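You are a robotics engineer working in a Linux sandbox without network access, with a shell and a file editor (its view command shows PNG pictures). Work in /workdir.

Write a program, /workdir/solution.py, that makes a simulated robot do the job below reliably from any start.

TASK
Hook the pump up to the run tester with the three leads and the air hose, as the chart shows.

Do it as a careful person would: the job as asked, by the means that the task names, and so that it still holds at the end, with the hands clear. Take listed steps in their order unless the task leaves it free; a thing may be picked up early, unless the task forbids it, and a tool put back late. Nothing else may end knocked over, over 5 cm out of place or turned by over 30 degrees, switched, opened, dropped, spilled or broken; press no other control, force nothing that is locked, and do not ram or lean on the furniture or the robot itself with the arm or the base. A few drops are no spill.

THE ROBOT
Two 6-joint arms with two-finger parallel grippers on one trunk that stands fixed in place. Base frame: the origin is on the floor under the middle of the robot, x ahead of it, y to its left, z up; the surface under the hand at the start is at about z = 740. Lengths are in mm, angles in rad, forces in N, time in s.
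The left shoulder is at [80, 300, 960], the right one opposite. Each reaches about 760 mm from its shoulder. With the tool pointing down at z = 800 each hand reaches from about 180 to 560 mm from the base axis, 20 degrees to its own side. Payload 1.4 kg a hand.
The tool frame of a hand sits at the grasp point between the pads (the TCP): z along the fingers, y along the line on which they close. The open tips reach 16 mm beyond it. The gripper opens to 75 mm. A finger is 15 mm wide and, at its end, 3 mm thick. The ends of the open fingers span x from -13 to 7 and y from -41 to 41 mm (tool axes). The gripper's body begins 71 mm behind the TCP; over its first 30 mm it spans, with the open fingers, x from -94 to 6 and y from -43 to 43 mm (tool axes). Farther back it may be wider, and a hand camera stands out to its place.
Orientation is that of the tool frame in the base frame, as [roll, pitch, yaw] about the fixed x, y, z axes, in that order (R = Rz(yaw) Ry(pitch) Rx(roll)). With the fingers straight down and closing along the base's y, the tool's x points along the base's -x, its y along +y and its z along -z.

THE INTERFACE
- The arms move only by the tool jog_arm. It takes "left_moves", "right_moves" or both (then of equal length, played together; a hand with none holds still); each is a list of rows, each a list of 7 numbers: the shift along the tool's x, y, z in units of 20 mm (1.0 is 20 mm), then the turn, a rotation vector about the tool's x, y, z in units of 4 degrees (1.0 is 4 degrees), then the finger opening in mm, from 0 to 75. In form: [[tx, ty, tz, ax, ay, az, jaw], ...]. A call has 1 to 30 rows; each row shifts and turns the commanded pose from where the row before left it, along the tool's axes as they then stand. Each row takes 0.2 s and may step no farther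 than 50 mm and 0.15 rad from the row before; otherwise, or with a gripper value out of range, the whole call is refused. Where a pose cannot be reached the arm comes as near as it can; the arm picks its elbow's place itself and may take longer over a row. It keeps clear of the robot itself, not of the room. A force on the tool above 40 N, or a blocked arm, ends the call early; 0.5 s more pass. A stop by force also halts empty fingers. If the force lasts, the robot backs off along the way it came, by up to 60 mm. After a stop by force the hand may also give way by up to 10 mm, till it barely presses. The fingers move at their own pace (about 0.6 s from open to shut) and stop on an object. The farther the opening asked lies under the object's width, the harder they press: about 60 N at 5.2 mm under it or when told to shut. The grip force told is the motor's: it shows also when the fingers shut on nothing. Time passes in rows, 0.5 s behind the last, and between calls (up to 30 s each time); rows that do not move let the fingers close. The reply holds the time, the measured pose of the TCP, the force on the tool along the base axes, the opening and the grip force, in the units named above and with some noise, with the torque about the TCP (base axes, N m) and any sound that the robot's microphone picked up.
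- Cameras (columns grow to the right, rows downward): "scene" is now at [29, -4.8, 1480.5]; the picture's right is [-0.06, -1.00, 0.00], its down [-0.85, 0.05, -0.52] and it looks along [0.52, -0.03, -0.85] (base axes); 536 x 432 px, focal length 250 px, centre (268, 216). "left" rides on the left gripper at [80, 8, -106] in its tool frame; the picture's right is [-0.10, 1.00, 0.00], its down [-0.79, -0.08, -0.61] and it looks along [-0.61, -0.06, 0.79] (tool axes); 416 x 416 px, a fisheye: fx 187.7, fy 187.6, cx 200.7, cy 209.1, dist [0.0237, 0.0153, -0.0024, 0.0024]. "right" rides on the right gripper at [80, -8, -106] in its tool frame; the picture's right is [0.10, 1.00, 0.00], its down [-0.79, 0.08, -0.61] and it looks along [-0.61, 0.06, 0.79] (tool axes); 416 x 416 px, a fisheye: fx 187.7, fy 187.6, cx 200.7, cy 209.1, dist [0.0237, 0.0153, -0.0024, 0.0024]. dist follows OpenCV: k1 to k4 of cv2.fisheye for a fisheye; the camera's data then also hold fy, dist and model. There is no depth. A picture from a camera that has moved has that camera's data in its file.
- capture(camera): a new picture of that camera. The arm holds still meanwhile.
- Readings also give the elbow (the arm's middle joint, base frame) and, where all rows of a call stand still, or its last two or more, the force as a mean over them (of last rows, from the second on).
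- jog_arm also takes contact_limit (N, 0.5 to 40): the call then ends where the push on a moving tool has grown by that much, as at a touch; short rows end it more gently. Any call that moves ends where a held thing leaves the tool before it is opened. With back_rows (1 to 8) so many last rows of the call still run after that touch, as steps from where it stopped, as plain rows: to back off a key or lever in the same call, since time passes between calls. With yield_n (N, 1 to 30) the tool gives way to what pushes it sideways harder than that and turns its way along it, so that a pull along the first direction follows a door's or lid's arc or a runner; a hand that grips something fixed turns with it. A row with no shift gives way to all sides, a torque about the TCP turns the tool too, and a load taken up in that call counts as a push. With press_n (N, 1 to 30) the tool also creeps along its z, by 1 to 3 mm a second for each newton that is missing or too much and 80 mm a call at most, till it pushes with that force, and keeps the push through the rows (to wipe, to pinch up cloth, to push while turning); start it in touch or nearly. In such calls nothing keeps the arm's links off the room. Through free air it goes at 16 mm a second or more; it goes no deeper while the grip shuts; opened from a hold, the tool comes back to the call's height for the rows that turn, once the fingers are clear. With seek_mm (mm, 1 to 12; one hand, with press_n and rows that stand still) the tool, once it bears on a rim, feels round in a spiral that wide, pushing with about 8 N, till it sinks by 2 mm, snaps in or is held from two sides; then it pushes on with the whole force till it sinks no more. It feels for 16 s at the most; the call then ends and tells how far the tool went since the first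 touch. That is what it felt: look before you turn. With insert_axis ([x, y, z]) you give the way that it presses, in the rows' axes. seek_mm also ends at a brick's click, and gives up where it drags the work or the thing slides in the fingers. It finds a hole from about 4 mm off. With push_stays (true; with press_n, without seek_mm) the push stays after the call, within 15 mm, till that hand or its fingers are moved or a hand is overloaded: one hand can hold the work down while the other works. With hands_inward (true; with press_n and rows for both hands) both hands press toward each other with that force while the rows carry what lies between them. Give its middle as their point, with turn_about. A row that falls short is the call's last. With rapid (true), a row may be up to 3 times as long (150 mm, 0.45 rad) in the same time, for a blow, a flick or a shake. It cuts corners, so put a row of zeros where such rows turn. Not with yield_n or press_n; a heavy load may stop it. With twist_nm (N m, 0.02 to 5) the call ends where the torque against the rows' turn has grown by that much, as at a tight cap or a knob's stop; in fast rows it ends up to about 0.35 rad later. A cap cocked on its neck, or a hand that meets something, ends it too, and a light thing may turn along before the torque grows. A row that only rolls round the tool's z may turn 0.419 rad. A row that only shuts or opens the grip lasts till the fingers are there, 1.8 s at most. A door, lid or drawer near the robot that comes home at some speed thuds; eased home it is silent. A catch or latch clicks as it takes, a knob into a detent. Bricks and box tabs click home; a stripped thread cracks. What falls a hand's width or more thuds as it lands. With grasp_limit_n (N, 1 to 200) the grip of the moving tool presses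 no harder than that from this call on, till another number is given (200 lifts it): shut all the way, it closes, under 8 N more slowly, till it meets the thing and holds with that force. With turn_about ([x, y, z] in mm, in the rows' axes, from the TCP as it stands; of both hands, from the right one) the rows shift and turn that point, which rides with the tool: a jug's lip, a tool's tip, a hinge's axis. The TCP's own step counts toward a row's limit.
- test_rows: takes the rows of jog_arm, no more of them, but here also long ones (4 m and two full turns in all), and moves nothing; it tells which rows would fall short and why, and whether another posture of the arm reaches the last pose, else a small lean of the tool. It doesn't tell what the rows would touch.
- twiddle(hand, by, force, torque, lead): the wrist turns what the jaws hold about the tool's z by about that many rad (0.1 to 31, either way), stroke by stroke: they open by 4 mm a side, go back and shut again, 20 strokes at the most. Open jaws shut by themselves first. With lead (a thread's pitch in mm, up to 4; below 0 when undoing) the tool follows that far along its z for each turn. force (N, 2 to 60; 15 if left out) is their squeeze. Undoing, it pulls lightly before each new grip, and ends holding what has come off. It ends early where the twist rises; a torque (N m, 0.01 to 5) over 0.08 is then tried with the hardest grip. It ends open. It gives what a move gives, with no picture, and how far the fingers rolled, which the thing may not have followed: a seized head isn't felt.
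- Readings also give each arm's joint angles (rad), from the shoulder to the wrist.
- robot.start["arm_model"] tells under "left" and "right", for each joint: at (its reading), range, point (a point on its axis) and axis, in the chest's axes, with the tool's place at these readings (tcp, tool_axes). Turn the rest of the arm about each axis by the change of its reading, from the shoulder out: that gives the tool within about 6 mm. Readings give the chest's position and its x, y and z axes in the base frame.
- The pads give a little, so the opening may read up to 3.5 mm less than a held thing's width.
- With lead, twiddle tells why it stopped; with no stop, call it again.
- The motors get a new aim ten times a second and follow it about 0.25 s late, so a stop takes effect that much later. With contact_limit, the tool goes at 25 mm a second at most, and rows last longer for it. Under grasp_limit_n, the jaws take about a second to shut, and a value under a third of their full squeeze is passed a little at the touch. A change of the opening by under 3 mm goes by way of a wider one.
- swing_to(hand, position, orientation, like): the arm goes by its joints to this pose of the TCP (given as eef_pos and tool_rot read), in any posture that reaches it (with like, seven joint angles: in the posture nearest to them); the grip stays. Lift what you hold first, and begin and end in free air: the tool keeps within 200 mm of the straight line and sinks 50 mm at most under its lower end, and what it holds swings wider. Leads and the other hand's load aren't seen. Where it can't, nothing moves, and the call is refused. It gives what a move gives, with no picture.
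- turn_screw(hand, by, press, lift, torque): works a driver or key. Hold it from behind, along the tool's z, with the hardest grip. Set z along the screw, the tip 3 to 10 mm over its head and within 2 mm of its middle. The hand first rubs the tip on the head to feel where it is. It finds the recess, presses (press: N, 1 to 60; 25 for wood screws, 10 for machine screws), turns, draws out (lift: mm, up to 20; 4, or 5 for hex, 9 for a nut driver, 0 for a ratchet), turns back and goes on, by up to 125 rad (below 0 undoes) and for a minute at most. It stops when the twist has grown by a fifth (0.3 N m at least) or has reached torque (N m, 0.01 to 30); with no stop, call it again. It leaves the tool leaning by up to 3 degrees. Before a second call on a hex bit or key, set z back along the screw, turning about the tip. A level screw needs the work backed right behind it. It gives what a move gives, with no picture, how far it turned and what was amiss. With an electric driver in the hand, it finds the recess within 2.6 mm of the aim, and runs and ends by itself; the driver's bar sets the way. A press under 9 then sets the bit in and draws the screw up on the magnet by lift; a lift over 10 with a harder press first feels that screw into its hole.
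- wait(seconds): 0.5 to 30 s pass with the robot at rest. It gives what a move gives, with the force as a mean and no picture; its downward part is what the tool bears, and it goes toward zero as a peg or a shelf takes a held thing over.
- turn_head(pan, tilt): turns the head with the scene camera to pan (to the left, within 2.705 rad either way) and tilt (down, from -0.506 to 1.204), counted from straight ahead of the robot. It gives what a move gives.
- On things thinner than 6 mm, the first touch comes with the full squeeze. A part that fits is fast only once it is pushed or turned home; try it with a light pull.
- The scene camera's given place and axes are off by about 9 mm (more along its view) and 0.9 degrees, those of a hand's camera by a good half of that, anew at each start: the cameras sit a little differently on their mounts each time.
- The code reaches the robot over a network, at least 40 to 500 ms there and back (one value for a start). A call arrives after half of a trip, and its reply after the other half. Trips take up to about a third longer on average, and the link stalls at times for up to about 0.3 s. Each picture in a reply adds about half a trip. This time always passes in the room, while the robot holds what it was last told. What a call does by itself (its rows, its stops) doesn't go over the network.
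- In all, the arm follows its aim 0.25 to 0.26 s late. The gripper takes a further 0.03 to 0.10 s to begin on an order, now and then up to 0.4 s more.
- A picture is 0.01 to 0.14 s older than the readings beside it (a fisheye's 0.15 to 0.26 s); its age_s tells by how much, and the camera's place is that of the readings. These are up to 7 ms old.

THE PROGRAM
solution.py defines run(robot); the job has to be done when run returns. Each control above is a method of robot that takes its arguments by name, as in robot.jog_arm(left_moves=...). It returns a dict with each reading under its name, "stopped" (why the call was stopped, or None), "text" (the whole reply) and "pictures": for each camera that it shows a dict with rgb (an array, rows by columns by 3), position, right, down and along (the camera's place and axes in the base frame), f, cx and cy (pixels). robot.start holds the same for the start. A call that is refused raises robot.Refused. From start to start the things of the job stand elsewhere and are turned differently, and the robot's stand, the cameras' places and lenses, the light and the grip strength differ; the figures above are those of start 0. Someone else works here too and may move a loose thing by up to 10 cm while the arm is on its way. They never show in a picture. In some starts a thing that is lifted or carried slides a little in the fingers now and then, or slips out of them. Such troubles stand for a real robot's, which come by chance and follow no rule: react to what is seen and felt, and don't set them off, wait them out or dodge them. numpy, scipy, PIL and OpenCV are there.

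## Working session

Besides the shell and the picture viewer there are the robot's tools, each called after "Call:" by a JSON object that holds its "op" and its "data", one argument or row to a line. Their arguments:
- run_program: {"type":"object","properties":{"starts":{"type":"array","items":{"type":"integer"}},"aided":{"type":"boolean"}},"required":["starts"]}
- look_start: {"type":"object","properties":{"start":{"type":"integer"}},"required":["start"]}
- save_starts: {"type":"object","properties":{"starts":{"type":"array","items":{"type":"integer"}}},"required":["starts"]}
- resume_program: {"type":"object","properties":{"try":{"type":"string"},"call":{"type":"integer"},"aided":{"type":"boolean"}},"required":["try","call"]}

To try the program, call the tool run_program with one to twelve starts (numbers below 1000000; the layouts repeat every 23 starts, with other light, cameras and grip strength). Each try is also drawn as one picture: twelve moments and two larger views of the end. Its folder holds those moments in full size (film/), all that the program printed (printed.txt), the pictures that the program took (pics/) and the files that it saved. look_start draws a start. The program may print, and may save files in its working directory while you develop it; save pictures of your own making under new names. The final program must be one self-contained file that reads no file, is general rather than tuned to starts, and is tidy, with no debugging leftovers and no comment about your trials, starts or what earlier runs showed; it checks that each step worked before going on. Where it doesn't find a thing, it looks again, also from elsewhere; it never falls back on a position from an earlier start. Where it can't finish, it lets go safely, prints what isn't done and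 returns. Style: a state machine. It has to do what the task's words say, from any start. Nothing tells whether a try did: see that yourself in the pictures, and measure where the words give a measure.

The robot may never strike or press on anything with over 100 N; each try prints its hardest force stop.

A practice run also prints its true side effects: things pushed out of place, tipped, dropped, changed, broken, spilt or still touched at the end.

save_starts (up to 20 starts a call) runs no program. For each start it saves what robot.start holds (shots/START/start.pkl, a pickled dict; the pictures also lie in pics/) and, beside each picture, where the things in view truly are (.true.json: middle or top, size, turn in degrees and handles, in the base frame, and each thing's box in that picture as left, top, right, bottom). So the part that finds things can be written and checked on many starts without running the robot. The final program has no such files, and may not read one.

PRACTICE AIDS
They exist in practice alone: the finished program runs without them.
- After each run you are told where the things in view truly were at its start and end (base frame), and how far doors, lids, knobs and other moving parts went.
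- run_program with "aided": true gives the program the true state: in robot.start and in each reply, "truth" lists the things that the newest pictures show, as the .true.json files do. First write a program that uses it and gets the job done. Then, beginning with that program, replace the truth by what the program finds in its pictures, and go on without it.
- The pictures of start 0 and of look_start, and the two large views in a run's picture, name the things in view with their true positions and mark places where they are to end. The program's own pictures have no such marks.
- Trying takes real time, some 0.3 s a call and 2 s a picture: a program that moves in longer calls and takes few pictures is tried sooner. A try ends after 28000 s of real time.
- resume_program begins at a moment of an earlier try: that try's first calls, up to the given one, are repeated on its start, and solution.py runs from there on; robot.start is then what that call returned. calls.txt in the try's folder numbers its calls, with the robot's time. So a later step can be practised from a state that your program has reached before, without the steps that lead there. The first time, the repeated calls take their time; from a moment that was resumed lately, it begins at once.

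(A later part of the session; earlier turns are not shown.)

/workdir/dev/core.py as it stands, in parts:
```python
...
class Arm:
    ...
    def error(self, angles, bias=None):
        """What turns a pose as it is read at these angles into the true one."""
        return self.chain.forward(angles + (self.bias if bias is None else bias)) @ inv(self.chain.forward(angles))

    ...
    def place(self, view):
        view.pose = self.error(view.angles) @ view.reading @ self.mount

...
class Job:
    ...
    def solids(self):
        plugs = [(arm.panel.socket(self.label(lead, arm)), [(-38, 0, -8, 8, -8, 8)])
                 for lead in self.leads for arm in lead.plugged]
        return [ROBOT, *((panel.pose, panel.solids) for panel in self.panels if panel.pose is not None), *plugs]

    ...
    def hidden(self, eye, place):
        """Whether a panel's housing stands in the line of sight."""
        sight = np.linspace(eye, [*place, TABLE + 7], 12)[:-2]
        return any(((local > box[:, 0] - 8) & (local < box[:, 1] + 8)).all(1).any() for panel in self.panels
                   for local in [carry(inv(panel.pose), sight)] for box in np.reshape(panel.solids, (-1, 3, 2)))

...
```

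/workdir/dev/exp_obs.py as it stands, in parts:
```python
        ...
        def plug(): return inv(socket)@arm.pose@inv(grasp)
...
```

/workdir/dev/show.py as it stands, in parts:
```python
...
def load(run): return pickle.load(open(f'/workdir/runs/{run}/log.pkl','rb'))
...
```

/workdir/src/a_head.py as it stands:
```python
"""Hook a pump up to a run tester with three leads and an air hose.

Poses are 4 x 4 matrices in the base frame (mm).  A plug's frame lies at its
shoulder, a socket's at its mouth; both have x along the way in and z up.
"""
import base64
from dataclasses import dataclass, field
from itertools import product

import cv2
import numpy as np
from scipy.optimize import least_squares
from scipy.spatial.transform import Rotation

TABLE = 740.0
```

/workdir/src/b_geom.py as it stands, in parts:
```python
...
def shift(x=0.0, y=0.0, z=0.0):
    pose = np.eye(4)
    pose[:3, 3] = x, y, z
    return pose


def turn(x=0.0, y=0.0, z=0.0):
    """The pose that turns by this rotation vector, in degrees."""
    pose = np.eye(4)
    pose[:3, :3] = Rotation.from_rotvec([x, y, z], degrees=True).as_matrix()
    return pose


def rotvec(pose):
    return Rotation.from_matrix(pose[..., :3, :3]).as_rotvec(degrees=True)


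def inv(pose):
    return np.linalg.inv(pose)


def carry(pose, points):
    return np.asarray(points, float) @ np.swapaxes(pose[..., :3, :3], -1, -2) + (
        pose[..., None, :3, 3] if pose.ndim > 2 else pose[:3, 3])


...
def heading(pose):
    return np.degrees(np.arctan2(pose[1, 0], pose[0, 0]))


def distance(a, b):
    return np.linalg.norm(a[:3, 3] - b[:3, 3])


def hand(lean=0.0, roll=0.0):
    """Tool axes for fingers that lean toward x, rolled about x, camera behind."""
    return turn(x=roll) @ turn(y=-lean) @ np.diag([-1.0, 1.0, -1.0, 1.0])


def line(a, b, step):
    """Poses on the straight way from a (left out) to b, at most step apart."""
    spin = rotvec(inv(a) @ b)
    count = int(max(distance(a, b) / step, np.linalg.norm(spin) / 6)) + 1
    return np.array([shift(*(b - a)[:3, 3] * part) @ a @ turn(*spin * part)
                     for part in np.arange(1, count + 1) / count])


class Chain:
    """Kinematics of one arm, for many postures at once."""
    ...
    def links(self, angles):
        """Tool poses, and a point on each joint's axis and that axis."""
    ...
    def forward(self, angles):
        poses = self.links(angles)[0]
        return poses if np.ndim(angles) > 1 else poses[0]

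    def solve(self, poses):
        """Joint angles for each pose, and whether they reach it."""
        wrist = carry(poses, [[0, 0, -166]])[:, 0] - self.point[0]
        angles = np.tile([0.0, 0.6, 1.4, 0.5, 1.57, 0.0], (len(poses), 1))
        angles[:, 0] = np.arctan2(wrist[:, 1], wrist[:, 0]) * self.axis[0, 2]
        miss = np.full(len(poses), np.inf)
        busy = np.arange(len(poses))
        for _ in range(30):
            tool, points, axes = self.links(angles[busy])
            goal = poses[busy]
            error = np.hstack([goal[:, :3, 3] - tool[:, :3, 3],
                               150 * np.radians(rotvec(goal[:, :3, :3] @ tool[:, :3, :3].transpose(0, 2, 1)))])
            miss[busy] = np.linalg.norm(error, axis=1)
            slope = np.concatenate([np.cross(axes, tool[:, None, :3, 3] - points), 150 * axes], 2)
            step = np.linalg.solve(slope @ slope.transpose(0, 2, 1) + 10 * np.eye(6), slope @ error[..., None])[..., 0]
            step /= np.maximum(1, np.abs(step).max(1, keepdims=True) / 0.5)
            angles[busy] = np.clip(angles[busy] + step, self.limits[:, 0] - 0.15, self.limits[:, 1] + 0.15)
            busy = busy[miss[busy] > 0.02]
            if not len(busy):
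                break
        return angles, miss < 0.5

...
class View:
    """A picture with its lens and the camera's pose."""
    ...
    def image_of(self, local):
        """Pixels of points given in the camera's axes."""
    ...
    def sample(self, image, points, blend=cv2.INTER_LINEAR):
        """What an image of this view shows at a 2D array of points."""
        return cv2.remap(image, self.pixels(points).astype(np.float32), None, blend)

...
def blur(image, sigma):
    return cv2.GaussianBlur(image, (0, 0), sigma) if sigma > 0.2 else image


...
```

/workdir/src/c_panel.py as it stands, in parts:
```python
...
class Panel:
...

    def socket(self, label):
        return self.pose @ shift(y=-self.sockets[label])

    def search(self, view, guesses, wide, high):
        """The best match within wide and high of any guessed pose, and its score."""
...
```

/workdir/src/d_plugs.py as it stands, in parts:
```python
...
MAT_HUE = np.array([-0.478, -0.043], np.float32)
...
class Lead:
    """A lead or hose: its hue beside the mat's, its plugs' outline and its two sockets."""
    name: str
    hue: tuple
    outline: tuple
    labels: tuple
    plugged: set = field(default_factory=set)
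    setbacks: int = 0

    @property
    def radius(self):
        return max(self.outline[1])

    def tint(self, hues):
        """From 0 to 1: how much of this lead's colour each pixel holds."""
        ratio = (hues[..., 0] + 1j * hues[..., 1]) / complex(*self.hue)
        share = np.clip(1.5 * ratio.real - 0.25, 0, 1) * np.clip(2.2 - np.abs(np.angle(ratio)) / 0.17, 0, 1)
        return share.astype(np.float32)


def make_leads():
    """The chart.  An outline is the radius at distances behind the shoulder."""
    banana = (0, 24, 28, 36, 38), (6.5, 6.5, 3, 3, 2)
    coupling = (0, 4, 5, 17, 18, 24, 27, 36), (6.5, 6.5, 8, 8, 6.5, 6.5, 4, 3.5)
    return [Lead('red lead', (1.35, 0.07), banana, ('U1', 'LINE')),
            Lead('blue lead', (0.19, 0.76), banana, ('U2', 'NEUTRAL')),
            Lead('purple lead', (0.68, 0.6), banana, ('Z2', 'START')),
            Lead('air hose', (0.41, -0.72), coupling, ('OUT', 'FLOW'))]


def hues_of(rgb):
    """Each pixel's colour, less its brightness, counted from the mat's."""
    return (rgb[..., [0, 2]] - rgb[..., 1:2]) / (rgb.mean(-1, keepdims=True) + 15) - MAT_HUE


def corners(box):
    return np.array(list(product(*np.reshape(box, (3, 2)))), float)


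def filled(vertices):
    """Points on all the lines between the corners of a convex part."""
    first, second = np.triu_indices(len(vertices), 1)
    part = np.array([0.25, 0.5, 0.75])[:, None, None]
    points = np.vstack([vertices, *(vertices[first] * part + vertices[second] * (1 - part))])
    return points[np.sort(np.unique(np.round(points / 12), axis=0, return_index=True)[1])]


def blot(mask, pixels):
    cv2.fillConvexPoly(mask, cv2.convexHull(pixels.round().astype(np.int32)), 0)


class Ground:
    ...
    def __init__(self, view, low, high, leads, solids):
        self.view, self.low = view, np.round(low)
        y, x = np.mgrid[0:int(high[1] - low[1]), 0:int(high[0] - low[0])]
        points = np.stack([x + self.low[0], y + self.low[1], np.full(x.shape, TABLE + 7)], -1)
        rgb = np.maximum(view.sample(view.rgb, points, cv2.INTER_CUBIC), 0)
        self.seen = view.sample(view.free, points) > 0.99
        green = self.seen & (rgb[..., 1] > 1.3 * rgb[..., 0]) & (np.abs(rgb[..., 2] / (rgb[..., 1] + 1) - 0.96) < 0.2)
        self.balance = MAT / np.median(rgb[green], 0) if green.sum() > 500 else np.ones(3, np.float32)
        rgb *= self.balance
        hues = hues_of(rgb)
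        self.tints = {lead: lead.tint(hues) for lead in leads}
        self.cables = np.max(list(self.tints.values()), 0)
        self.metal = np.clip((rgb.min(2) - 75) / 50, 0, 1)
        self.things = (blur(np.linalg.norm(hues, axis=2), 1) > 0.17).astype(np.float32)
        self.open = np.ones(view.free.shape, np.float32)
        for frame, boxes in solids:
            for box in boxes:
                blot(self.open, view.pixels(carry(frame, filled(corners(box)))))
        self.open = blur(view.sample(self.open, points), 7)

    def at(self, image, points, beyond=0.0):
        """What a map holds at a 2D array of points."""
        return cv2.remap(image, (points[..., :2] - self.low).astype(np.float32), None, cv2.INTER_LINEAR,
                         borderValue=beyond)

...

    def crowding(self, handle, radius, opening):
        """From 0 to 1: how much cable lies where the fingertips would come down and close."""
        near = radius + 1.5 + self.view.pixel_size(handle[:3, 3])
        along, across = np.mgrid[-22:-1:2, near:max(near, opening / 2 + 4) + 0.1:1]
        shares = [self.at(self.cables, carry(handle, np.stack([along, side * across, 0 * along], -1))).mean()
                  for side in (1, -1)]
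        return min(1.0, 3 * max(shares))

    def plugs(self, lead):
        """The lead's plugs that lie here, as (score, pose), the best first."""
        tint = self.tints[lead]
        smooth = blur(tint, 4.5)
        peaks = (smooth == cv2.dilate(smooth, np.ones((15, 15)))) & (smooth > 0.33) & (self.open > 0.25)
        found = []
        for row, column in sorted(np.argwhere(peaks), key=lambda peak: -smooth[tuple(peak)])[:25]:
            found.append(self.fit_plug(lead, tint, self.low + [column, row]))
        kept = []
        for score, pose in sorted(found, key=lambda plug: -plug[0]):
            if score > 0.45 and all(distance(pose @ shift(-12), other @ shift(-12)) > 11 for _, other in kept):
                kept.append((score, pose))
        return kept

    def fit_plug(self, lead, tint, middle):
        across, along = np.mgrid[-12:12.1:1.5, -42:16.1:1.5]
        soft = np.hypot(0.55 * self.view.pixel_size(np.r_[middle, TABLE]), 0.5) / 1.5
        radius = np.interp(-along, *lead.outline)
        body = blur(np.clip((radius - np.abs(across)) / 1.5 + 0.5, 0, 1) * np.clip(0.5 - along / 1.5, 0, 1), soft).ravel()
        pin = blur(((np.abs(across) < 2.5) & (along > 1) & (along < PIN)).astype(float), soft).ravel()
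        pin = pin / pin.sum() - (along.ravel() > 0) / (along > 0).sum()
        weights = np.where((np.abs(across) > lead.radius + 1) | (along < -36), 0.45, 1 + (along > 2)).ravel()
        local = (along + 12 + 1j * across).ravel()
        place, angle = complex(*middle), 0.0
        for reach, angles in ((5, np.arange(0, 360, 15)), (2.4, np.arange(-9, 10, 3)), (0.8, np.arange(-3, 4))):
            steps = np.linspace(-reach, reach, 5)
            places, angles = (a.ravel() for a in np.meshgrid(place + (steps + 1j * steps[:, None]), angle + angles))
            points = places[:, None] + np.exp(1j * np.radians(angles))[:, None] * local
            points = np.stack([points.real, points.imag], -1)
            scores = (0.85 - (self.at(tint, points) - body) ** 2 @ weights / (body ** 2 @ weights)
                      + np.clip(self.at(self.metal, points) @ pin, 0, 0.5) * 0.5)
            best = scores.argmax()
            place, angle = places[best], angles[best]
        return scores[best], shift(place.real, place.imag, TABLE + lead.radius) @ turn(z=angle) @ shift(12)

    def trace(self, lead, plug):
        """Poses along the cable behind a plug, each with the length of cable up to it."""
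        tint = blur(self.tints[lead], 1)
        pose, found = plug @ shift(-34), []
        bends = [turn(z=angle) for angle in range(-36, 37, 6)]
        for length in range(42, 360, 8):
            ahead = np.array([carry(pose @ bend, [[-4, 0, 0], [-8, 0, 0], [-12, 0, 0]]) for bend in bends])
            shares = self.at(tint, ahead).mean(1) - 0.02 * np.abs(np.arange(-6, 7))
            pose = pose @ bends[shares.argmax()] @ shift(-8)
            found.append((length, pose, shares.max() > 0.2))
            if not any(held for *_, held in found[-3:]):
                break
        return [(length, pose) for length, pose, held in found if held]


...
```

View /workdir/v/a.png

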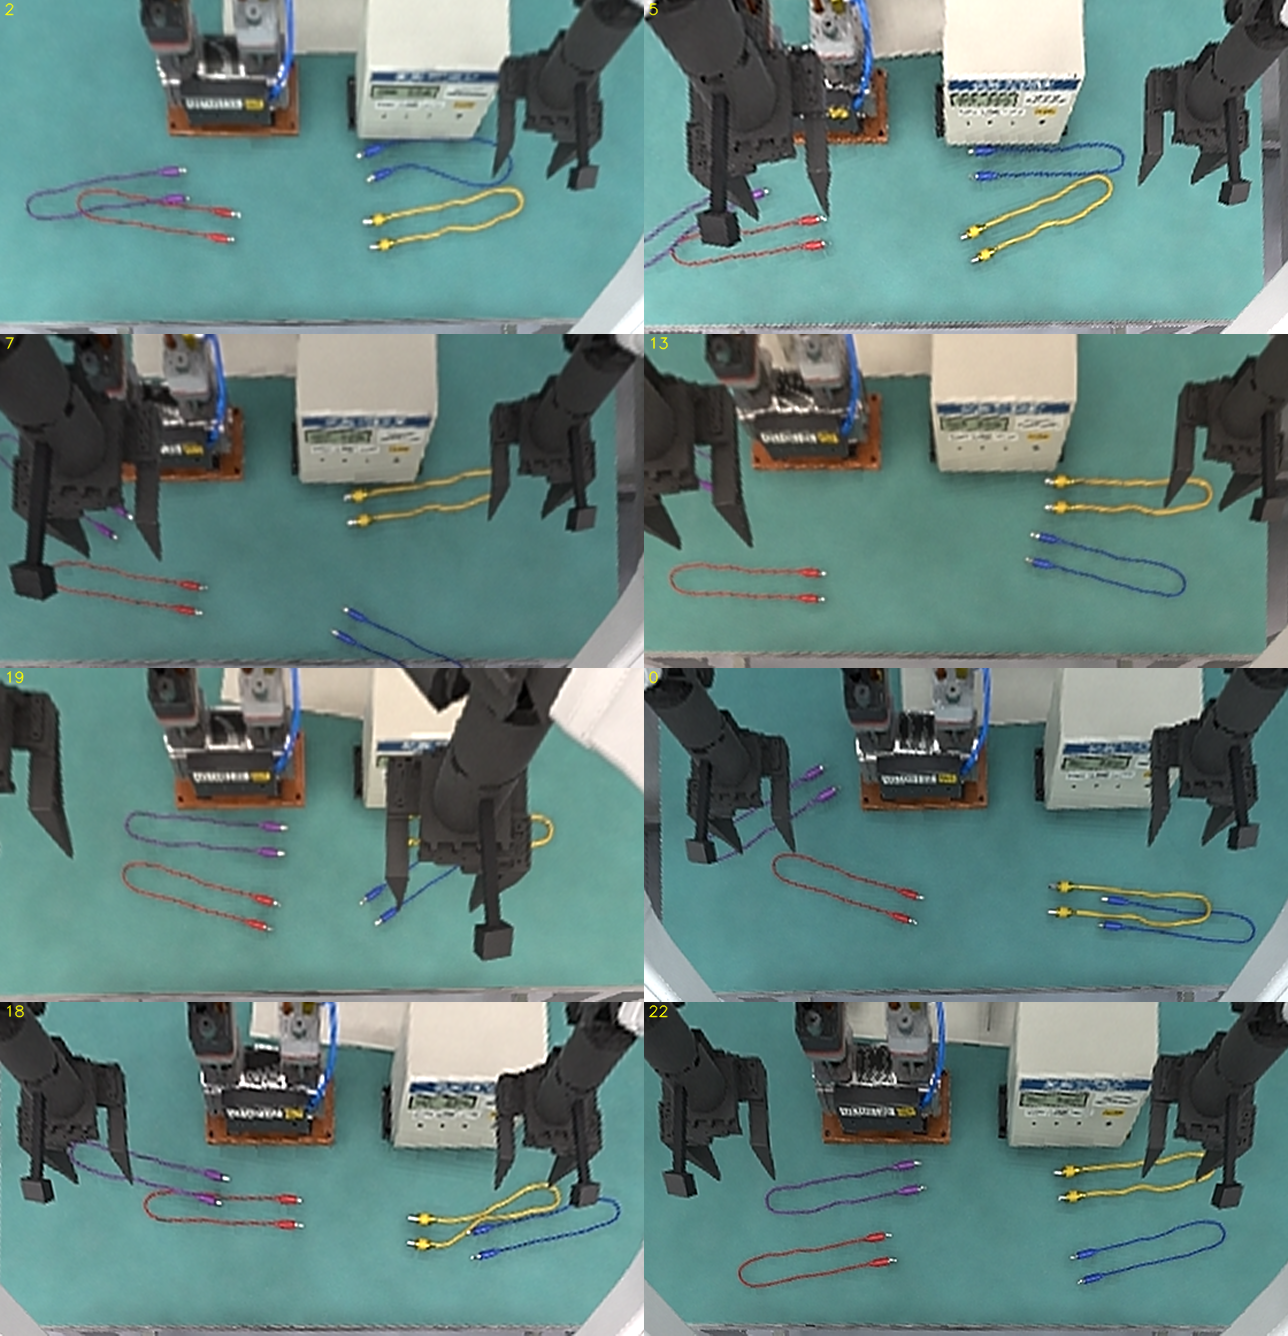

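```bash
cd /workdir; cp -r src dev/src_v1; python3 - <<'E'
import re
s=open('src/b_geom.py').read()
s=s.replace('''def line(a, b, step):
    """Poses on the straight way from a (left out) to b, at most step apart."""
    spin = rotvec(inv(a) @ b)
    count = int(max(distance(a, b) / step, np.linalg.norm(spin) / 6)) + 1
    return np.array([shift(*(b - a)[:3, 3] * part) @ a @ turn(*spin * part)
                     for part in np.arange(1, count + 1) / count])
''','''def line(a, b, step, least=0):
    """Poses on the straight way from a (left out) to b, at most step apart."""
    spin = rotvec(inv(a) @ b)
    count = int(max(distance(a, b) / step, np.linalg.norm(spin) / 6, least)) + 1
    return np.array([shift(*(b - a)[:3, 3] * part) @ a @ turn(*spin * part)
                     for part in np.arange(1, count + 1) / count])


def apart(poses, pose):
    """The distance of each pose from another one, seen from above."""
    return np.linalg.norm(poses[..., :2, 3] - pose[:2, 3], axis=-1)


def shaded(eyes, points, solids):
    """Whether a solid stands in each line of sight.  Solids are (frame, boxes)."""
    hit = False
    for frame, boxes in solids:
        start = carry(inv(frame), eyes)[..., None]
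        ray = carry(inv(frame), points)[..., None] - start + 1e-9
        for box in np.reshape(boxes, (-1, 3, 2)):
            ends = (box - start) / ray
            hit = hit | (np.maximum(ends.min(-1).max(-1), 0) < np.minimum(ends.max(-1).min(-1), 1))
    return hit
''')
s=s.replace('''    def solve(self, poses):
        """Joint angles for each pose, and whether they reach it."""
''','''    def solve(self, poses, seed=None):
        """Joint angles for each pose, and whether they reach it."""
''')
s=s.replace('''        miss = np.full(len(poses), np.inf)
''','''        if seed is not None:
            angles[:] = seed
        miss = np.full(len(poses), np.inf)
''')
open('src/b_geom.py','w').write(s)

s=open('src/d_plugs.py').read()
a=s.index("        self.open = np.ones(view.free.shape"); b=s.index("    def at(self")
s=s[:a]+'''        hidden = shaded(view.pose[:3, 3], points[::3, ::3], solids)
        self.open = blur(cv2.resize(1 - hidden.astype(np.float32), x.shape[::-1]), 7)

'''+s[b:]
s=s.replace("np.mgrid[-22:-1:2, near","np.mgrid[-26:-2:2, near")
s=s.replace("found.append(self.fit_plug(lead, tint, self.low + [column, row]))","found.append(self.fit_plug(lead, self.low + [column, row]))")
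s=s.replace("    def fit_plug(self, lead, tint, middle):\n","    def fit_plug(self, lead, middle):\n        \"\"\"The best match of a plug near a place; where other cables cross, a misfit counts less.\"\"\"\n        tint = self.tints[lead]\n        plain = 1 - 0.7 * (self.cables - tint)\n")
s=s.replace("(0.85 - (self.at(tint, points) - body) ** 2 @ weights / (body ** 2 @ weights)\n                      + np.clip(self.at(self.metal, points) @ pin, 0, 0.5) * 0.5)",
 "(0.85 - misfit @ weights / (body ** 2 @ weights)\n                      + np.clip(self.at(self.metal, points) @ pin, 0, 0.5) * 0.5)")
s=s.replace("            scores = (0.85 - misfit","            misfit = (self.at(tint, points) - body) ** 2 * self.at(plain, points, 1.0)\n            scores = (0.85 - misfit")
s=s.replace('''        tint = self.tints[lead]
        smooth = blur(tint, 4.5)
''','''        smooth = blur(self.tints[lead], 4.5)
''')
a=s.index("    def trace(self")
s=s[:a]+'''    def strands(self, lead):
        """Handles along the lead's cable: poses like those of a plug lying in its place."""
        tint = blur(self.tints[lead], 1.5) * (self.open > 0.9)
        down, across = np.gradient(tint)
        double = blur(across ** 2 - down ** 2, 6) + 2j * blur(across * down, 6)
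        straight = np.abs(double) > 0.6 * blur(across ** 2 + down ** 2, 6)
        middles = np.argwhere((tint > 0.25) & straight & (tint >= cv2.dilate(tint, np.ones((3, 3))) - 0.03))
        kept = []
        for row, column in sorted(middles, key=lambda middle: -tint[tuple(middle)]):
            if all(np.hypot(row - other[0], column - other[1]) > 22 for other in kept):
                kept.append((row, column))
        return [shift(*self.low + [column, row], TABLE + lead.thickness / 2)
                @ turn(z=np.angle(double[row, column], deg=True) / 2 + 90) @ shift(12) for row, column in kept]


def seat_of(view, balance, lead, plug):
    """How a held plug lies off its expected pose, by its outline from behind; None if it is not there."""
    z, y = np.mgrid[20:-20:-0.25, 15:-15:-0.25]
    rgb = view.sample(view.rgb, carry(plug, np.stack([0 * z - 12, y, z], -1)), cv2.INTER_CUBIC)
    rgb, core = np.maximum(rgb, 0) * balance, np.hypot(y, z + 1) < 6
    if lead.tint(hues_of(rgb))[core].mean() < 0.3:
        return None
    colour = np.add(lead.hue, MAT_HUE)
    share = (rgb[..., [0, 2]] - rgb[..., 1:2]) @ colour / (colour @ colour) / (rgb.mean(-1) + 40)
    share = np.clip(share / max(np.percentile(share[core], 30), 0.1), 0, 1).astype(np.float32)
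    eye = (inv(plug) @ view.pose)[:3, 3]
    z, y, along = z[24:-24, 12:-12, None], y[24:-24, 12:-12, None], np.arange(0, 30, 2)
    best = -1, None
    for pitch in range(-16, 23, 2):
        tilted = shift(-12) @ turn(y=pitch) @ shift(12)
        sights = carry(tilted, np.outer(along, [-1, 0, 0])) - eye
        scales = (-12 - eye[0]) / sights[:, 0]
        discs = eye + sights * scales[:, None]
        outline = (np.interp(along, *lead.outline) * scales - np.hypot(y - discs[:, 1], z - discs[:, 2])).max(-1)
        for inside in (outline - 0.4, outline, outline + 0.4):
            edge = inside * np.exp(-inside ** 2)
            edge = np.where(edge > 0, edge / edge[edge > 0].sum(), -edge / edge[edge < 0].sum())
            _, score, _, (_, row) = cv2.minMaxLoc(cv2.matchTemplate(share, edge.astype(np.float32), cv2.TM_CCORR))
            score -= 0.07 * (pitch != 0)
            if score > best[0]:
                best = score, shift(z=6 - row / 4) @ tilted
    return best[1]
'''
s=s.replace('''        return max(self.outline[1])
''','''        return max(self.outline[1])

    @property
    def thickness(self):
        return 2 * self.outline[1][-1]
''')
s=s.replace('''    labels: tuple
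    plugged: set = field(default_factory=set)
''','''    labels: dict
    plugged: set = field(default_factory=set)
    phantoms: list = field(default_factory=list)
''')
s=s.replace("def make_leads():","def make_leads(pump, tester):")
for a,b in (('U1','LINE'),('U2','NEUTRAL'),('Z2','START'),('OUT','FLOW')): s=s.replace(f"('{a}', '{b}')",f"{{pump: '{a}', tester: '{b}'}}")
s=s.replace('''    def tint(self, hues):''','''    @property
    def wanting(self):
        return [panel for panel in self.labels if panel not in self.plugged]

    def socket(self, panel):
        return panel.pose @ shift(y=-panel.sockets[self.labels[panel]])

    def tint(self, hues):''')
open('src/d_plugs.py','w').write(s)

s=open('src/c_panel.py').read()
s=s.replace('''    def socket(self, label):
        return self.pose @ shift(y=-self.sockets[label])

''','')
open('src/c_panel.py','w').write(s)
E
cat > src/e_arm.py <<'E'


# --------------------------------------------------------------------- arms

class Setback(Exception):
    """A step did not work; the job may go on another way."""


FINGER = np.array([[7, 0, 16], [7, 3, 16], [-8, 0, 16], [-8, 3, 16], [6, 8, -5], [5, 25, -55], [5, 26, -70],
                   [5, 0, -70], [-70, 0, -48], [-88, 0, -66], [-88, 20, -66]], float)
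BODY = corners((-94, 6, -46, 46, -105, -67))
EYE = np.array([80.0, 0, -106])
CAMERA = corners((66, 92, -24, 24, -122, -104))
WRIST = corners((-50, 45, -42, 42, -205, -115))
HULL = np.vstack([filled(part) for part in (BODY, CAMERA, WRIST)])
FINGER_HULL = np.vstack([FINGER[:4], filled(FINGER)])
STIFFNESS = 1000 * np.array([80, 80, 80, 10, 10, 10])  # N mm per rad, joint by joint


def fingers(opening):
    return [(FINGER + [0, opening / 2, 0]) * [1, side, 1] for side in (1, -1)]


def lowest(poses, opening):
    """The height of the hand's lowest point over the table."""
    return carry(poses, np.vstack([*fingers(opening), HULL]))[..., 2].min(-1) - TABLE


class Arm:
    """One arm with its camera.  All its poses are true ones, by its calibration."""

    def __init__(self, robot, name):
        self.robot, self.name = robot, name
        self.side = 1 if name == 'left' else -1
        self.chain = Chain(robot.start['arm_model'][name], np.array(robot.start['chest position']))
        self.sightings, self.tips, self.touches = [], [], []
        self.adjust(np.zeros(13))
        self.balance = np.ones(3, np.float32)
        self.load = np.zeros(6)
        self.sounds = []
        self.note(robot.start)
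        self.jaw = min(75.0, self.opening)
        self.parking = shift(200, 540 * self.side, 1000) @ turn(z=55 * self.side) @ hand(20)

    def adjust(self, fit):
        """Take on a calibration: joint offsets, the camera's seat, and the error of its ranges in per cent."""
        self.fit = fit
        self.bias, self.mount, self.stretch = np.radians(fit[:6]), shift(*fit[6:9]) @ turn(*fit[9:12]), fit[12] / 100

    def note(self, reply):
        reading = shift(*reply[self.name + '_eef_pos'])
        reading[:3, :3] = Rotation.from_euler('xyz', reply[self.name + '_tool_rot']).as_matrix()
        self.angles = self.chain.solve(reading[None], np.array(reply[self.name + '_joint angles'])[Chain.JOINTS])[0][0]
        self.opening = reply[self.name + '_opening']
        for heard in re.findall('heard:.*', reply.get('text', '')):
            self.sounds += re.findall('snap|click|pop', heard)

    @property
    def pose(self):
        return self.chain.forward(self.angles + self.bias)

    @property
    def latched(self):
        return bool(self.sounds) and self.sounds[-1] != 'pop'

    def solve(self, poses):
        """Joint readings for true poses, and their room to the stops (below 0: out of reach)."""
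        angles, reached = self.chain.solve(np.asarray(poses))
        angles -= self.bias
        return angles, np.where(reached, self.chain.room(angles), -1)

    def jog(self, rows, **options):
        reply = self.robot.jog_arm(**{self.name + '_moves': rows}, **options)
        self.note(reply)
        return reply['stopped']

    def still(self, count):
        return [[0.0] * 6 + [self.jaw]] * count

    def follow(self, postures, **options):
        """Go through these postures; tells why the arm stopped early, if it did."""
        poses = self.chain.forward(np.vstack([self.angles + self.load, postures]))
        steps = inv(poses[:-1]) @ poses[1:]
        rows = np.column_stack([steps[:, :3, 3] / 20, rotvec(steps) / 4, np.full(len(steps), self.jaw)]).tolist()
        rows += self.still(0 if options else 1)
        self.load = np.zeros(6)
        for first in range(0, len(rows), 30):
            stopped = self.jog(rows[first:first + 30], **options)
            if stopped:
                return stopped
        return None

    def straight(self, goal, step, load=0.0):
        """Aims on the straight way to a pose, the last one beyond it by a load."""
        postures, room = self.solve(line(self.pose, goal, step, np.abs(load - self.load).max() / 0.025))
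        if room.min() < -0.02:
            raise Setback('the arm does not reach')
        return postures + np.linspace(self.load, load + np.zeros(6), len(postures) + 1)[1:]

    def move(self, goal, step=15):
        stopped = self.follow(self.straight(goal, step))
        if stopped:
            raise Setback(stopped)

    def press(self, goal, force, point):
        """Aim at a pose and, by the give of the joints, beyond it, so as to bear on a point with a force."""
        _, pivots, axes = self.chain.links(self.angles + self.bias)
        aims = self.straight(goal, 4, np.cross(axes[0], point - pivots[0]) @ force / STIFFNESS)
        stopped = self.follow(aims)
        if stopped:
            raise Setback(stopped)
        self.load = aims[-1] - self.angles

    def settle(self, goal, tolerance, tries):
        """Work off what friction has left of the way to a place; a small turn is let be."""
        for _ in range(tries):
            if distance(self.pose, goal) < tolerance:
                break
            turned = np.abs(rotvec(inv(self.pose) @ goal)).max() > 1
            self.move(goal if turned else shift(*(goal - self.pose)[:3, 3]) @ self.pose)

    def touch_down(self, goal):
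        """Sink toward a pose that should put the fingertips on the table; tells how far above it they touch."""
        for _ in range(2):
            self.follow(self.straight(shift(z=-16) @ goal, 4), contact_limit=7)
            if self.pose[2, 3] < goal[2, 3] + 4:
                break
        return self.pose[2, 3] - goal[2, 3]

    def grip(self, opening):
        self.jaw = float(opening)
        self.jog(self.still(2))

    def clearance(self, angles, opening, solids):
        """For each posture the least distance of hand, wrist and forearm from the solids."""
        if not len(angles):
            return np.zeros(0)
        poses, joints, axes = self.chain.links(angles + self.bias)
        blade = FINGER_HULL + [0, opening / 2, 0]
        points = carry(poses, np.vstack([HULL, blade, blade * [1, -1, 1]]))
        balls = np.concatenate([np.linspace(joints[:, 2], joints[:, 3], 6, axis=1),
                                np.linspace(joints[:, 3], joints[:, 4] + 28 * axes[:, 4], 3, axis=1)], 1)
        radii = np.r_[np.zeros(points.shape[1]), np.full(balls.shape[1], 45)]
        points = np.concatenate([points, balls], 1)
        least = np.full(len(poses), np.inf)
        for frame, boxes in solids:
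            local = carry(inv(frame), points).astype(np.float32)
            for box in np.reshape(boxes, (-1, 3, 2)).astype(np.float32):
                gaps = np.maximum(box[:, 0] - local, local - box[:, 1])
                outside = np.linalg.norm(np.maximum(gaps, 0), axis=2) + np.minimum(gaps.max(2), 0)
                least = np.minimum(least, (outside - radii).min(1))
        return least

    def sweep(self, postures, step):
        """Postures on the way through the given ones, near enough for a row each."""
        way = []
        for start, end in zip(postures, postures[1:]):
            poses = self.chain.forward(np.linspace(start, end, 11))
            moves = inv(poses[:-1]) @ poses[1:]
            longest = max(np.linalg.norm(moves[:, :3, 3], axis=1).max() / step,
                          np.linalg.norm(rotvec(moves), axis=1).max() / 6)
            way.extend(np.linspace(start, end, int(10 * longest) + 2)[1:])
        return np.array(way)

    def travel(self, goal, solids, margin=20, step=36, height=100):
        """Go to a pose through free air, over the cables, by the first of several ways that is clear."""
        ends = np.array([self.pose, goal])
        ends[:, 2, 3] += np.maximum(0, height - lowest(ends, self.jaw))
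        home = shift(300, 250 * self.side, 960) @ hand(15)
        raised = [shift(-back, 0, up) @ ends for back, up in ((0, 0), (45, 0), (0, 60), (60, 60), (110, 130), (0, 190))]
        for way in (*raised, *([first, home, last] for first, last in raised), []):
            postures, room = self.solve([*way, goal])
            if room[-1] < 0:
                break
            angles = self.sweep([self.angles, *postures[room >= 0]], step)
            check = np.vstack([self.angles, angles])
            gaps = self.clearance(check, self.jaw, solids)
            heights = lowest(self.chain.forward(check + self.bias), self.jaw)
            if (gaps.min() >= min(margin, gaps[0] - 1, gaps[-1] - 1)
                    and heights.min() >= min(40, heights[0] - 8, heights[-1] - 8)):
                stopped = self.follow(angles)
                if stopped or distance(self.pose, goal) > 25:
                    raise Setback(stopped or 'the arm fell short')
                return
        raise Setback('no free way')

    def look(self):
        reply = self.robot.capture(camera=self.name)
        self.note(reply)
        view = View(reply['pictures'][self.name])
        view.in_tool = inv(self.chain.forward(self.angles)) @ view.pose
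        view.pose = self.pose @ view.in_tool @ self.mount
        for part in (*fingers(self.opening), BODY, WRIST):
            blot(view.free, view.image_of(carry(inv(view.in_tool @ self.mount), filled(part))))
        view.free[np.hypot(*(np.indices(view.free.shape).T - view.centre[::-1]).T) > 208] = 0
        view.free = cv2.erode(view.free, np.ones((7, 7)))
        return view

    def sight_tips(self):
        """Note where the fingertips show against the mat."""
        view = self.look()
        colour = blur(view.rgb - view.rgb.mean(2, keepdims=True), 0.6)
        along, across = np.meshgrid(np.arange(-26, 26, 0.25), np.arange(-22, 22, 0.25), indexing='ij')
        for side in (1, -1):
            tip = np.array([6.5, side * (self.opening / 2 + 1.5), 16])
            end, shaft = view.image_of(carry(inv(view.in_tool @ self.mount), [tip, tip + [0, 2 * side, -12]]))
            ahead = (end - shaft) / np.linalg.norm(end - shaft)
            aside = np.array([-ahead[1], ahead[0]])
            pixels = end + along[..., None] * ahead + across[..., None] * aside
            patch = np.linalg.norm(cv2.remap(colour, pixels.astype(np.float32), None, cv2.INTER_CUBIC), axis=2)
            level = (np.median(patch[along > 0]) + np.percentile(patch[along < -18], 10)) / 2
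            labels = cv2.connectedComponents((patch < level).astype(np.uint8))[1]
            if labels[0].any():
                finger = labels == np.bincount(labels[0][labels[0] > 0]).argmax()
                reach = along[finger].max()
                middle = across[finger & (along > reach - 4)].mean()
                self.tips.append((view, carry(inv(view.in_tool), tip), end + reach * ahead + middle * aside))

    def tip_errors(self):
        if not self.tips:
            return np.zeros((0, 2))
        views, tips, pixels = zip(*self.tips)
        return views[0].image_of(carry(inv(self.mount), tips)) - pixels

    def misfit(self):
        """How far the calibration is from all that was seen and felt, in units of the expected error."""
        parts = [self.fit / [0.7, 0.7, 0.7, 2.5, 2.5, 3, 4, 4, 6, 0.35, 0.35, 0.35, 1.5], self.tip_errors() / 0.5]
        if self.sightings:
            panels, angles, in_tool, seen = map(np.array, zip(*self.sightings))
            middles = np.array([[panel.middle] for panel in panels])
            seen[:, :3, 3] += self.stretch * carry(seen, middles)[:, 0]
            offsets = (inv([panel.pose for panel in panels]) @ self.chain.forward(angles + self.bias)
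                       @ in_tool @ self.mount @ seen)
            parts += [(carry(offsets, middles) - middles) / 0.8, rotvec(offsets) / 0.7]
        if self.touches:
            parts.append(lowest(self.chain.forward(self.touches + self.bias), 22) / 0.8)
        return np.concatenate([part.ravel() for part in parts])


def refit(arms, panels):
    """Fit the calibration of the arms and the places of the panels together."""
    before = [panel.pose for panel in panels]

    def errors(values):
        moves = values[26:].reshape(2, 4)
        for arm, fit in zip(arms, values[:26].reshape(2, 13)):
            arm.adjust(fit.copy())
        for panel, pose, move in zip(panels, before, moves):
            panel.pose = pose @ shift(*move[:3]) @ turn(z=move[3])
        standing = [((panel.pose[2, 3] - TABLE - panel.height) / 2, heading(panel.pose) / 0.5) for panel in panels]
        return np.concatenate([moves[:, :2].ravel() / 100, *standing, *(arm.misfit() for arm in arms)])

    start = np.concatenate([*(arm.fit for arm in arms), np.zeros(8)])
    errors(least_squares(errors, start, loss='soft_l1', f_scale=1.5, ftol=1e-4).x)
E
sed -i 's/^import base64$/import base64\nimport re/' src/a_head.py
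cat > src/f_plan.py <<'E'


# ----------------------------------------------------------------- planning

LEAN = 49  # the hand's body then clears the panel, and its camera the table
TETHER = 350
RUN_UP = shift(-110, 0, 28)
ROBOT = np.eye(4), [(-150, 145, -430, 430, 795, 872), (-20, 130, 235, 365, 870, 1010), (-20, 130, -365, -235, 870, 1010)]
PLACES = np.array([shift(x, y, TABLE) for x in range(282, 480, 28) for y in range(-420, 480, 35)])
HEADINGS = np.array([turn(z=angle) for angle in range(-90, 91, 30)])
SPOTS = (PLACES[:, None] @ HEADINGS[1:-1]).reshape(-1, 4, 4)


@dataclass
class Plan:
    """A grasp and what follows it: 'plug' it into the panel, 'move' it to the target, or 'pull' its cable there."""
    kind: str
    cost: float
    arm: Arm
    handle: np.ndarray
    width: float
    grasp: np.ndarray
    opening: float
    panel: Panel = None
    target: np.ndarray = None


def grasp_for(width, opening, lean, roll=0, flip=0):
    """The tool in a lying plug's frame: fingertips on the table, beside the middle of its body."""
    axes = turn(z=flip) @ hand(lean, roll)
    up = (turn(z=flip) @ turn(x=roll))[:3, 2]
    low = carry(axes, np.vstack(fingers(opening)))[:, 2].min()
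    return shift(*([-12 - 16 * axes[0, 2], 0, 0] - up * (width / 2 + low) / up[2])) @ axes


def strain(arm, poses, opening, solids, margin=5, heights=(0, 45)):
    """The cost of going down to each pose: high near joint stops and solids, infinite beyond."""
    cost = np.zeros(len(poses))
    for height in heights:
        able = np.flatnonzero(np.isfinite(cost))
        if len(able):
            angles, room = arm.solve(shift(z=height) @ poses[able])
            gaps = np.full(len(able), -1.0)
            gaps[room > 0.05] = arm.clearance(angles[room > 0.05], opening, solids)
            cost[able] += np.where(gaps < margin, np.inf,
                                   60 * np.maximum(0, 0.25 - room) + 2.5 * np.maximum(0, 14 - gaps))
    return cost


class Planner:
    """Chooses how to take up a plug, and where to lay one that cannot go to its socket as it lies."""

    def __init__(self, arms, leads, solids):
        grasp = grasp_for(13, 24, LEAN)
        self.arms, self.failures = arms, []
        self.reach, self.ease = {}, {}
        for arm in arms:
            for lead in leads:
                for panel in lead.labels:
                    pose = lead.socket(panel) @ grasp
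                    able = (arm.solve([shift(20, 0, 20) @ pose])[1][0] > 0.3
                            and np.isfinite(strain(arm, pose[None], 20, solids)[0]))
                    self.reach[arm, lead, panel] = 0.03 * abs(pose[1, 3] - 300 * arm.side) if able else np.inf
            poses = shift(z=6.5) @ PLACES[:, None] @ HEADINGS @ grasp
            costs = strain(arm, poses.reshape(-1, 4, 4), 24, solids, 25).reshape(len(PLACES), -1)
            swung = np.minimum(costs, 35)
            self.ease[arm] = (costs[:, 1:-1] + swung[:, :-2] + swung[:, 2:]).ravel()
        self.scene = self.solids = None

    def penalty(self, kind, handle):
        return 45 * sum(kind == failed and distance(handle, place) < 40 for failed, place in self.failures)

    def tension(self, lead, targets, overhang=0):
        """How far each target is beyond the easy reach of a lead that is plugged in at its other end."""
        return sum(np.maximum(0, apart(targets, lead.socket(panel)) + overhang - TETHER) for panel in lead.plugged)

    def spots(self, lead, plug):
        """For each spot, how poor a place it is to lay this plug."""
        outline = carry(SPOTS, [[x, 0, 0] for x in (8, -12, -30)])
        others, anything = (self.scene.at(self.scene.space(but), outline).min(1) for but in (lead, None))
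        ease = np.min([self.ease[arm] + self.reach[arm, lead, panel] for arm in self.arms for panel in lead.wanting], 0)
        return (2 * np.maximum(0, 36 - others) + 0.5 * np.maximum(0, 36 - anything) + np.where(others < 8, np.inf, 0)
                + 0.04 * apart(SPOTS, plug) + 1.5 * self.tension(lead, SPOTS)
                + np.where(np.isfinite(ease), ease, 150 + 0.2 * np.abs(SPOTS[:, 1, 3])))

    def choose(self, lead, plugs, arms, ground):
        """The cheapest plan for any of these plugs with any of these arms, or None."""
        plans = []
        for least, options in ((-10, self.plugging), (25, self.moving), (85, self.pulling)):
            if all(plan.cost > least for plan in plans):
                plans += [plan for plug in plugs for plan in options(lead, plug, arms, ground, least)]
        return min((plan for plan in plans if np.isfinite(plan.cost)), key=lambda plan: plan.cost, default=None)

    def plugging(self, lead, plug, arms, ground, base):
        width = 2 * lead.radius
        for arm, play in product(arms, (7, 11)):
            panel = min(lead.wanting, key=lambda panel: self.reach[arm, lead, panel])
            grasp = grasp_for(width, width + play, LEAN)
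            cost = (base + self.reach[arm, lead, panel] + strain(arm, (plug @ grasp)[None], width + play, self.solids)[0]
                    + (11 - play) + 140 * ground.crowding(plug, width, width + play) + self.penalty('plug', plug))
            yield Plan('plug', cost, arm, plug, width, grasp, width + play, panel)

    def moving(self, lead, plug, arms, ground, base):
        width = 2 * lead.radius
        targets = shift(z=lead.radius) @ SPOTS
        costs = (base + self.spots(lead, plug) + 100 * (apart(SPOTS, plug) < 20) + self.penalty('move', plug)
                 + 110 * ground.crowding(plug, width, width + 8) + 0.05 * np.abs(rotvec(inv(plug) @ targets)[:, 2]))
        for arm in arms:
            for cost, grasp in self.grasps(arm, plug, width, width + 8, (0, 18, -18))[:5]:
                total, target = self.landing(arm, grasp, targets, costs, RUN_UP)
                yield Plan('move', cost + total, arm, plug, width, grasp, width + 8, target=target)

    def pulling(self, lead, plug, arms, ground, base):
        """Plans that pinch the cable behind a plug and draw the plug out by it."""
        width, opening, handles = lead.thickness, lead.thickness + 14, []
        for handle in ground.strands(lead):
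            behind, aside = np.abs((inv(plug) @ handle @ shift(-12))[:2, 3])
            if np.hypot(behind, aside) > 52 and all(apart(handle, lead.socket(panel)) > 150 for panel in lead.plugged):
                cost = base + 0.08 * behind + 0.3 * aside + 110 * ground.crowding(handle, width, opening)
                handles.append((cost + self.penalty('pull', handle), handle))
        space = self.scene.space(lead)
        for cost, handle in sorted(handles, key=lambda pair: pair[0])[:12]:
            length, gaps = apart(handle, plug), apart(PLACES, plug) + 1
            trailing = PLACES[:, :3, 3] + (plug - PLACES)[:, :3, 3] * (length / gaps)[:, None]
            room = self.scene.at(space, np.stack([trailing, PLACES[:, :3, 3]], 1))
            targets = np.tile(handle, (len(PLACES), 1, 1))
            targets[:, :2, 3] = PLACES[:, :2, 3]
            costs = (cost + 0.5 * np.abs(gaps - length - 110) + np.maximum(0, [55, 20] - room).sum(1)
                     + 0.5 * np.maximum(0, np.abs(trailing[:, 0] - 375) - 60) + 1.5 * self.tension(lead, targets, length))
            for arm in arms:
                for taking, grasp in self.grasps(arm, handle, width, opening, (0,))[:1]:
                    total, target = self.landing(arm, grasp, targets, costs)
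                    yield Plan('pull', taking + total, arm, handle, width, grasp, opening, target=target)

    def grasps(self, arm, handle, width, opening, rolls):
        """The ways for an arm to take a handle, as (cost, grasp), the best first."""
        ways = list(product((0, 25, -20, LEAN), rolls, (0, 180)))
        grasps = np.array([grasp_for(width, opening, *way) for way in ways])
        costs = strain(arm, handle @ grasps, opening, self.solids) + [2 * abs(roll) + abs(lean) / 20 for lean, roll, _ in ways]
        return [(costs[way], grasps[way]) for way in np.argsort(costs) if np.isfinite(costs[way])]

    def landing(self, arm, grasp, targets, costs, approach=None):
        """The best of the targets for what an arm holds, as (cost, target)."""
        near = np.linalg.norm(targets[:, :2, 3] - arm.chain.point[0, :2], axis=1) < 620
        best = np.argsort(np.where(near, costs, np.inf))[:20 if approach is None else 90]
        costs, targets = costs[best], targets[best]
        costs += strain(arm, targets @ grasp, 22, self.solids, 15)
        if approach is not None:
            costs += strain(arm, targets @ approach @ grasp, 22, self.solids, 20, (0,))
            costs += 0.5 * np.maximum(0, 270 - (targets @ approach)[:, 0, 3])
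        return costs.min(), targets[costs.argmin()]
E
python3 - <<'E'
s=open('/workdir/src/d_plugs.py').read()
s=s.replace("def crowding(self, handle, radius, opening)","def crowding(self, handle, width, opening)").replace("near = radius + 1.5 +","near = width / 2 + 1.5 +")
open('/workdir/src/d_plugs.py','w').write(s)
E
```

```text
(no output)
```

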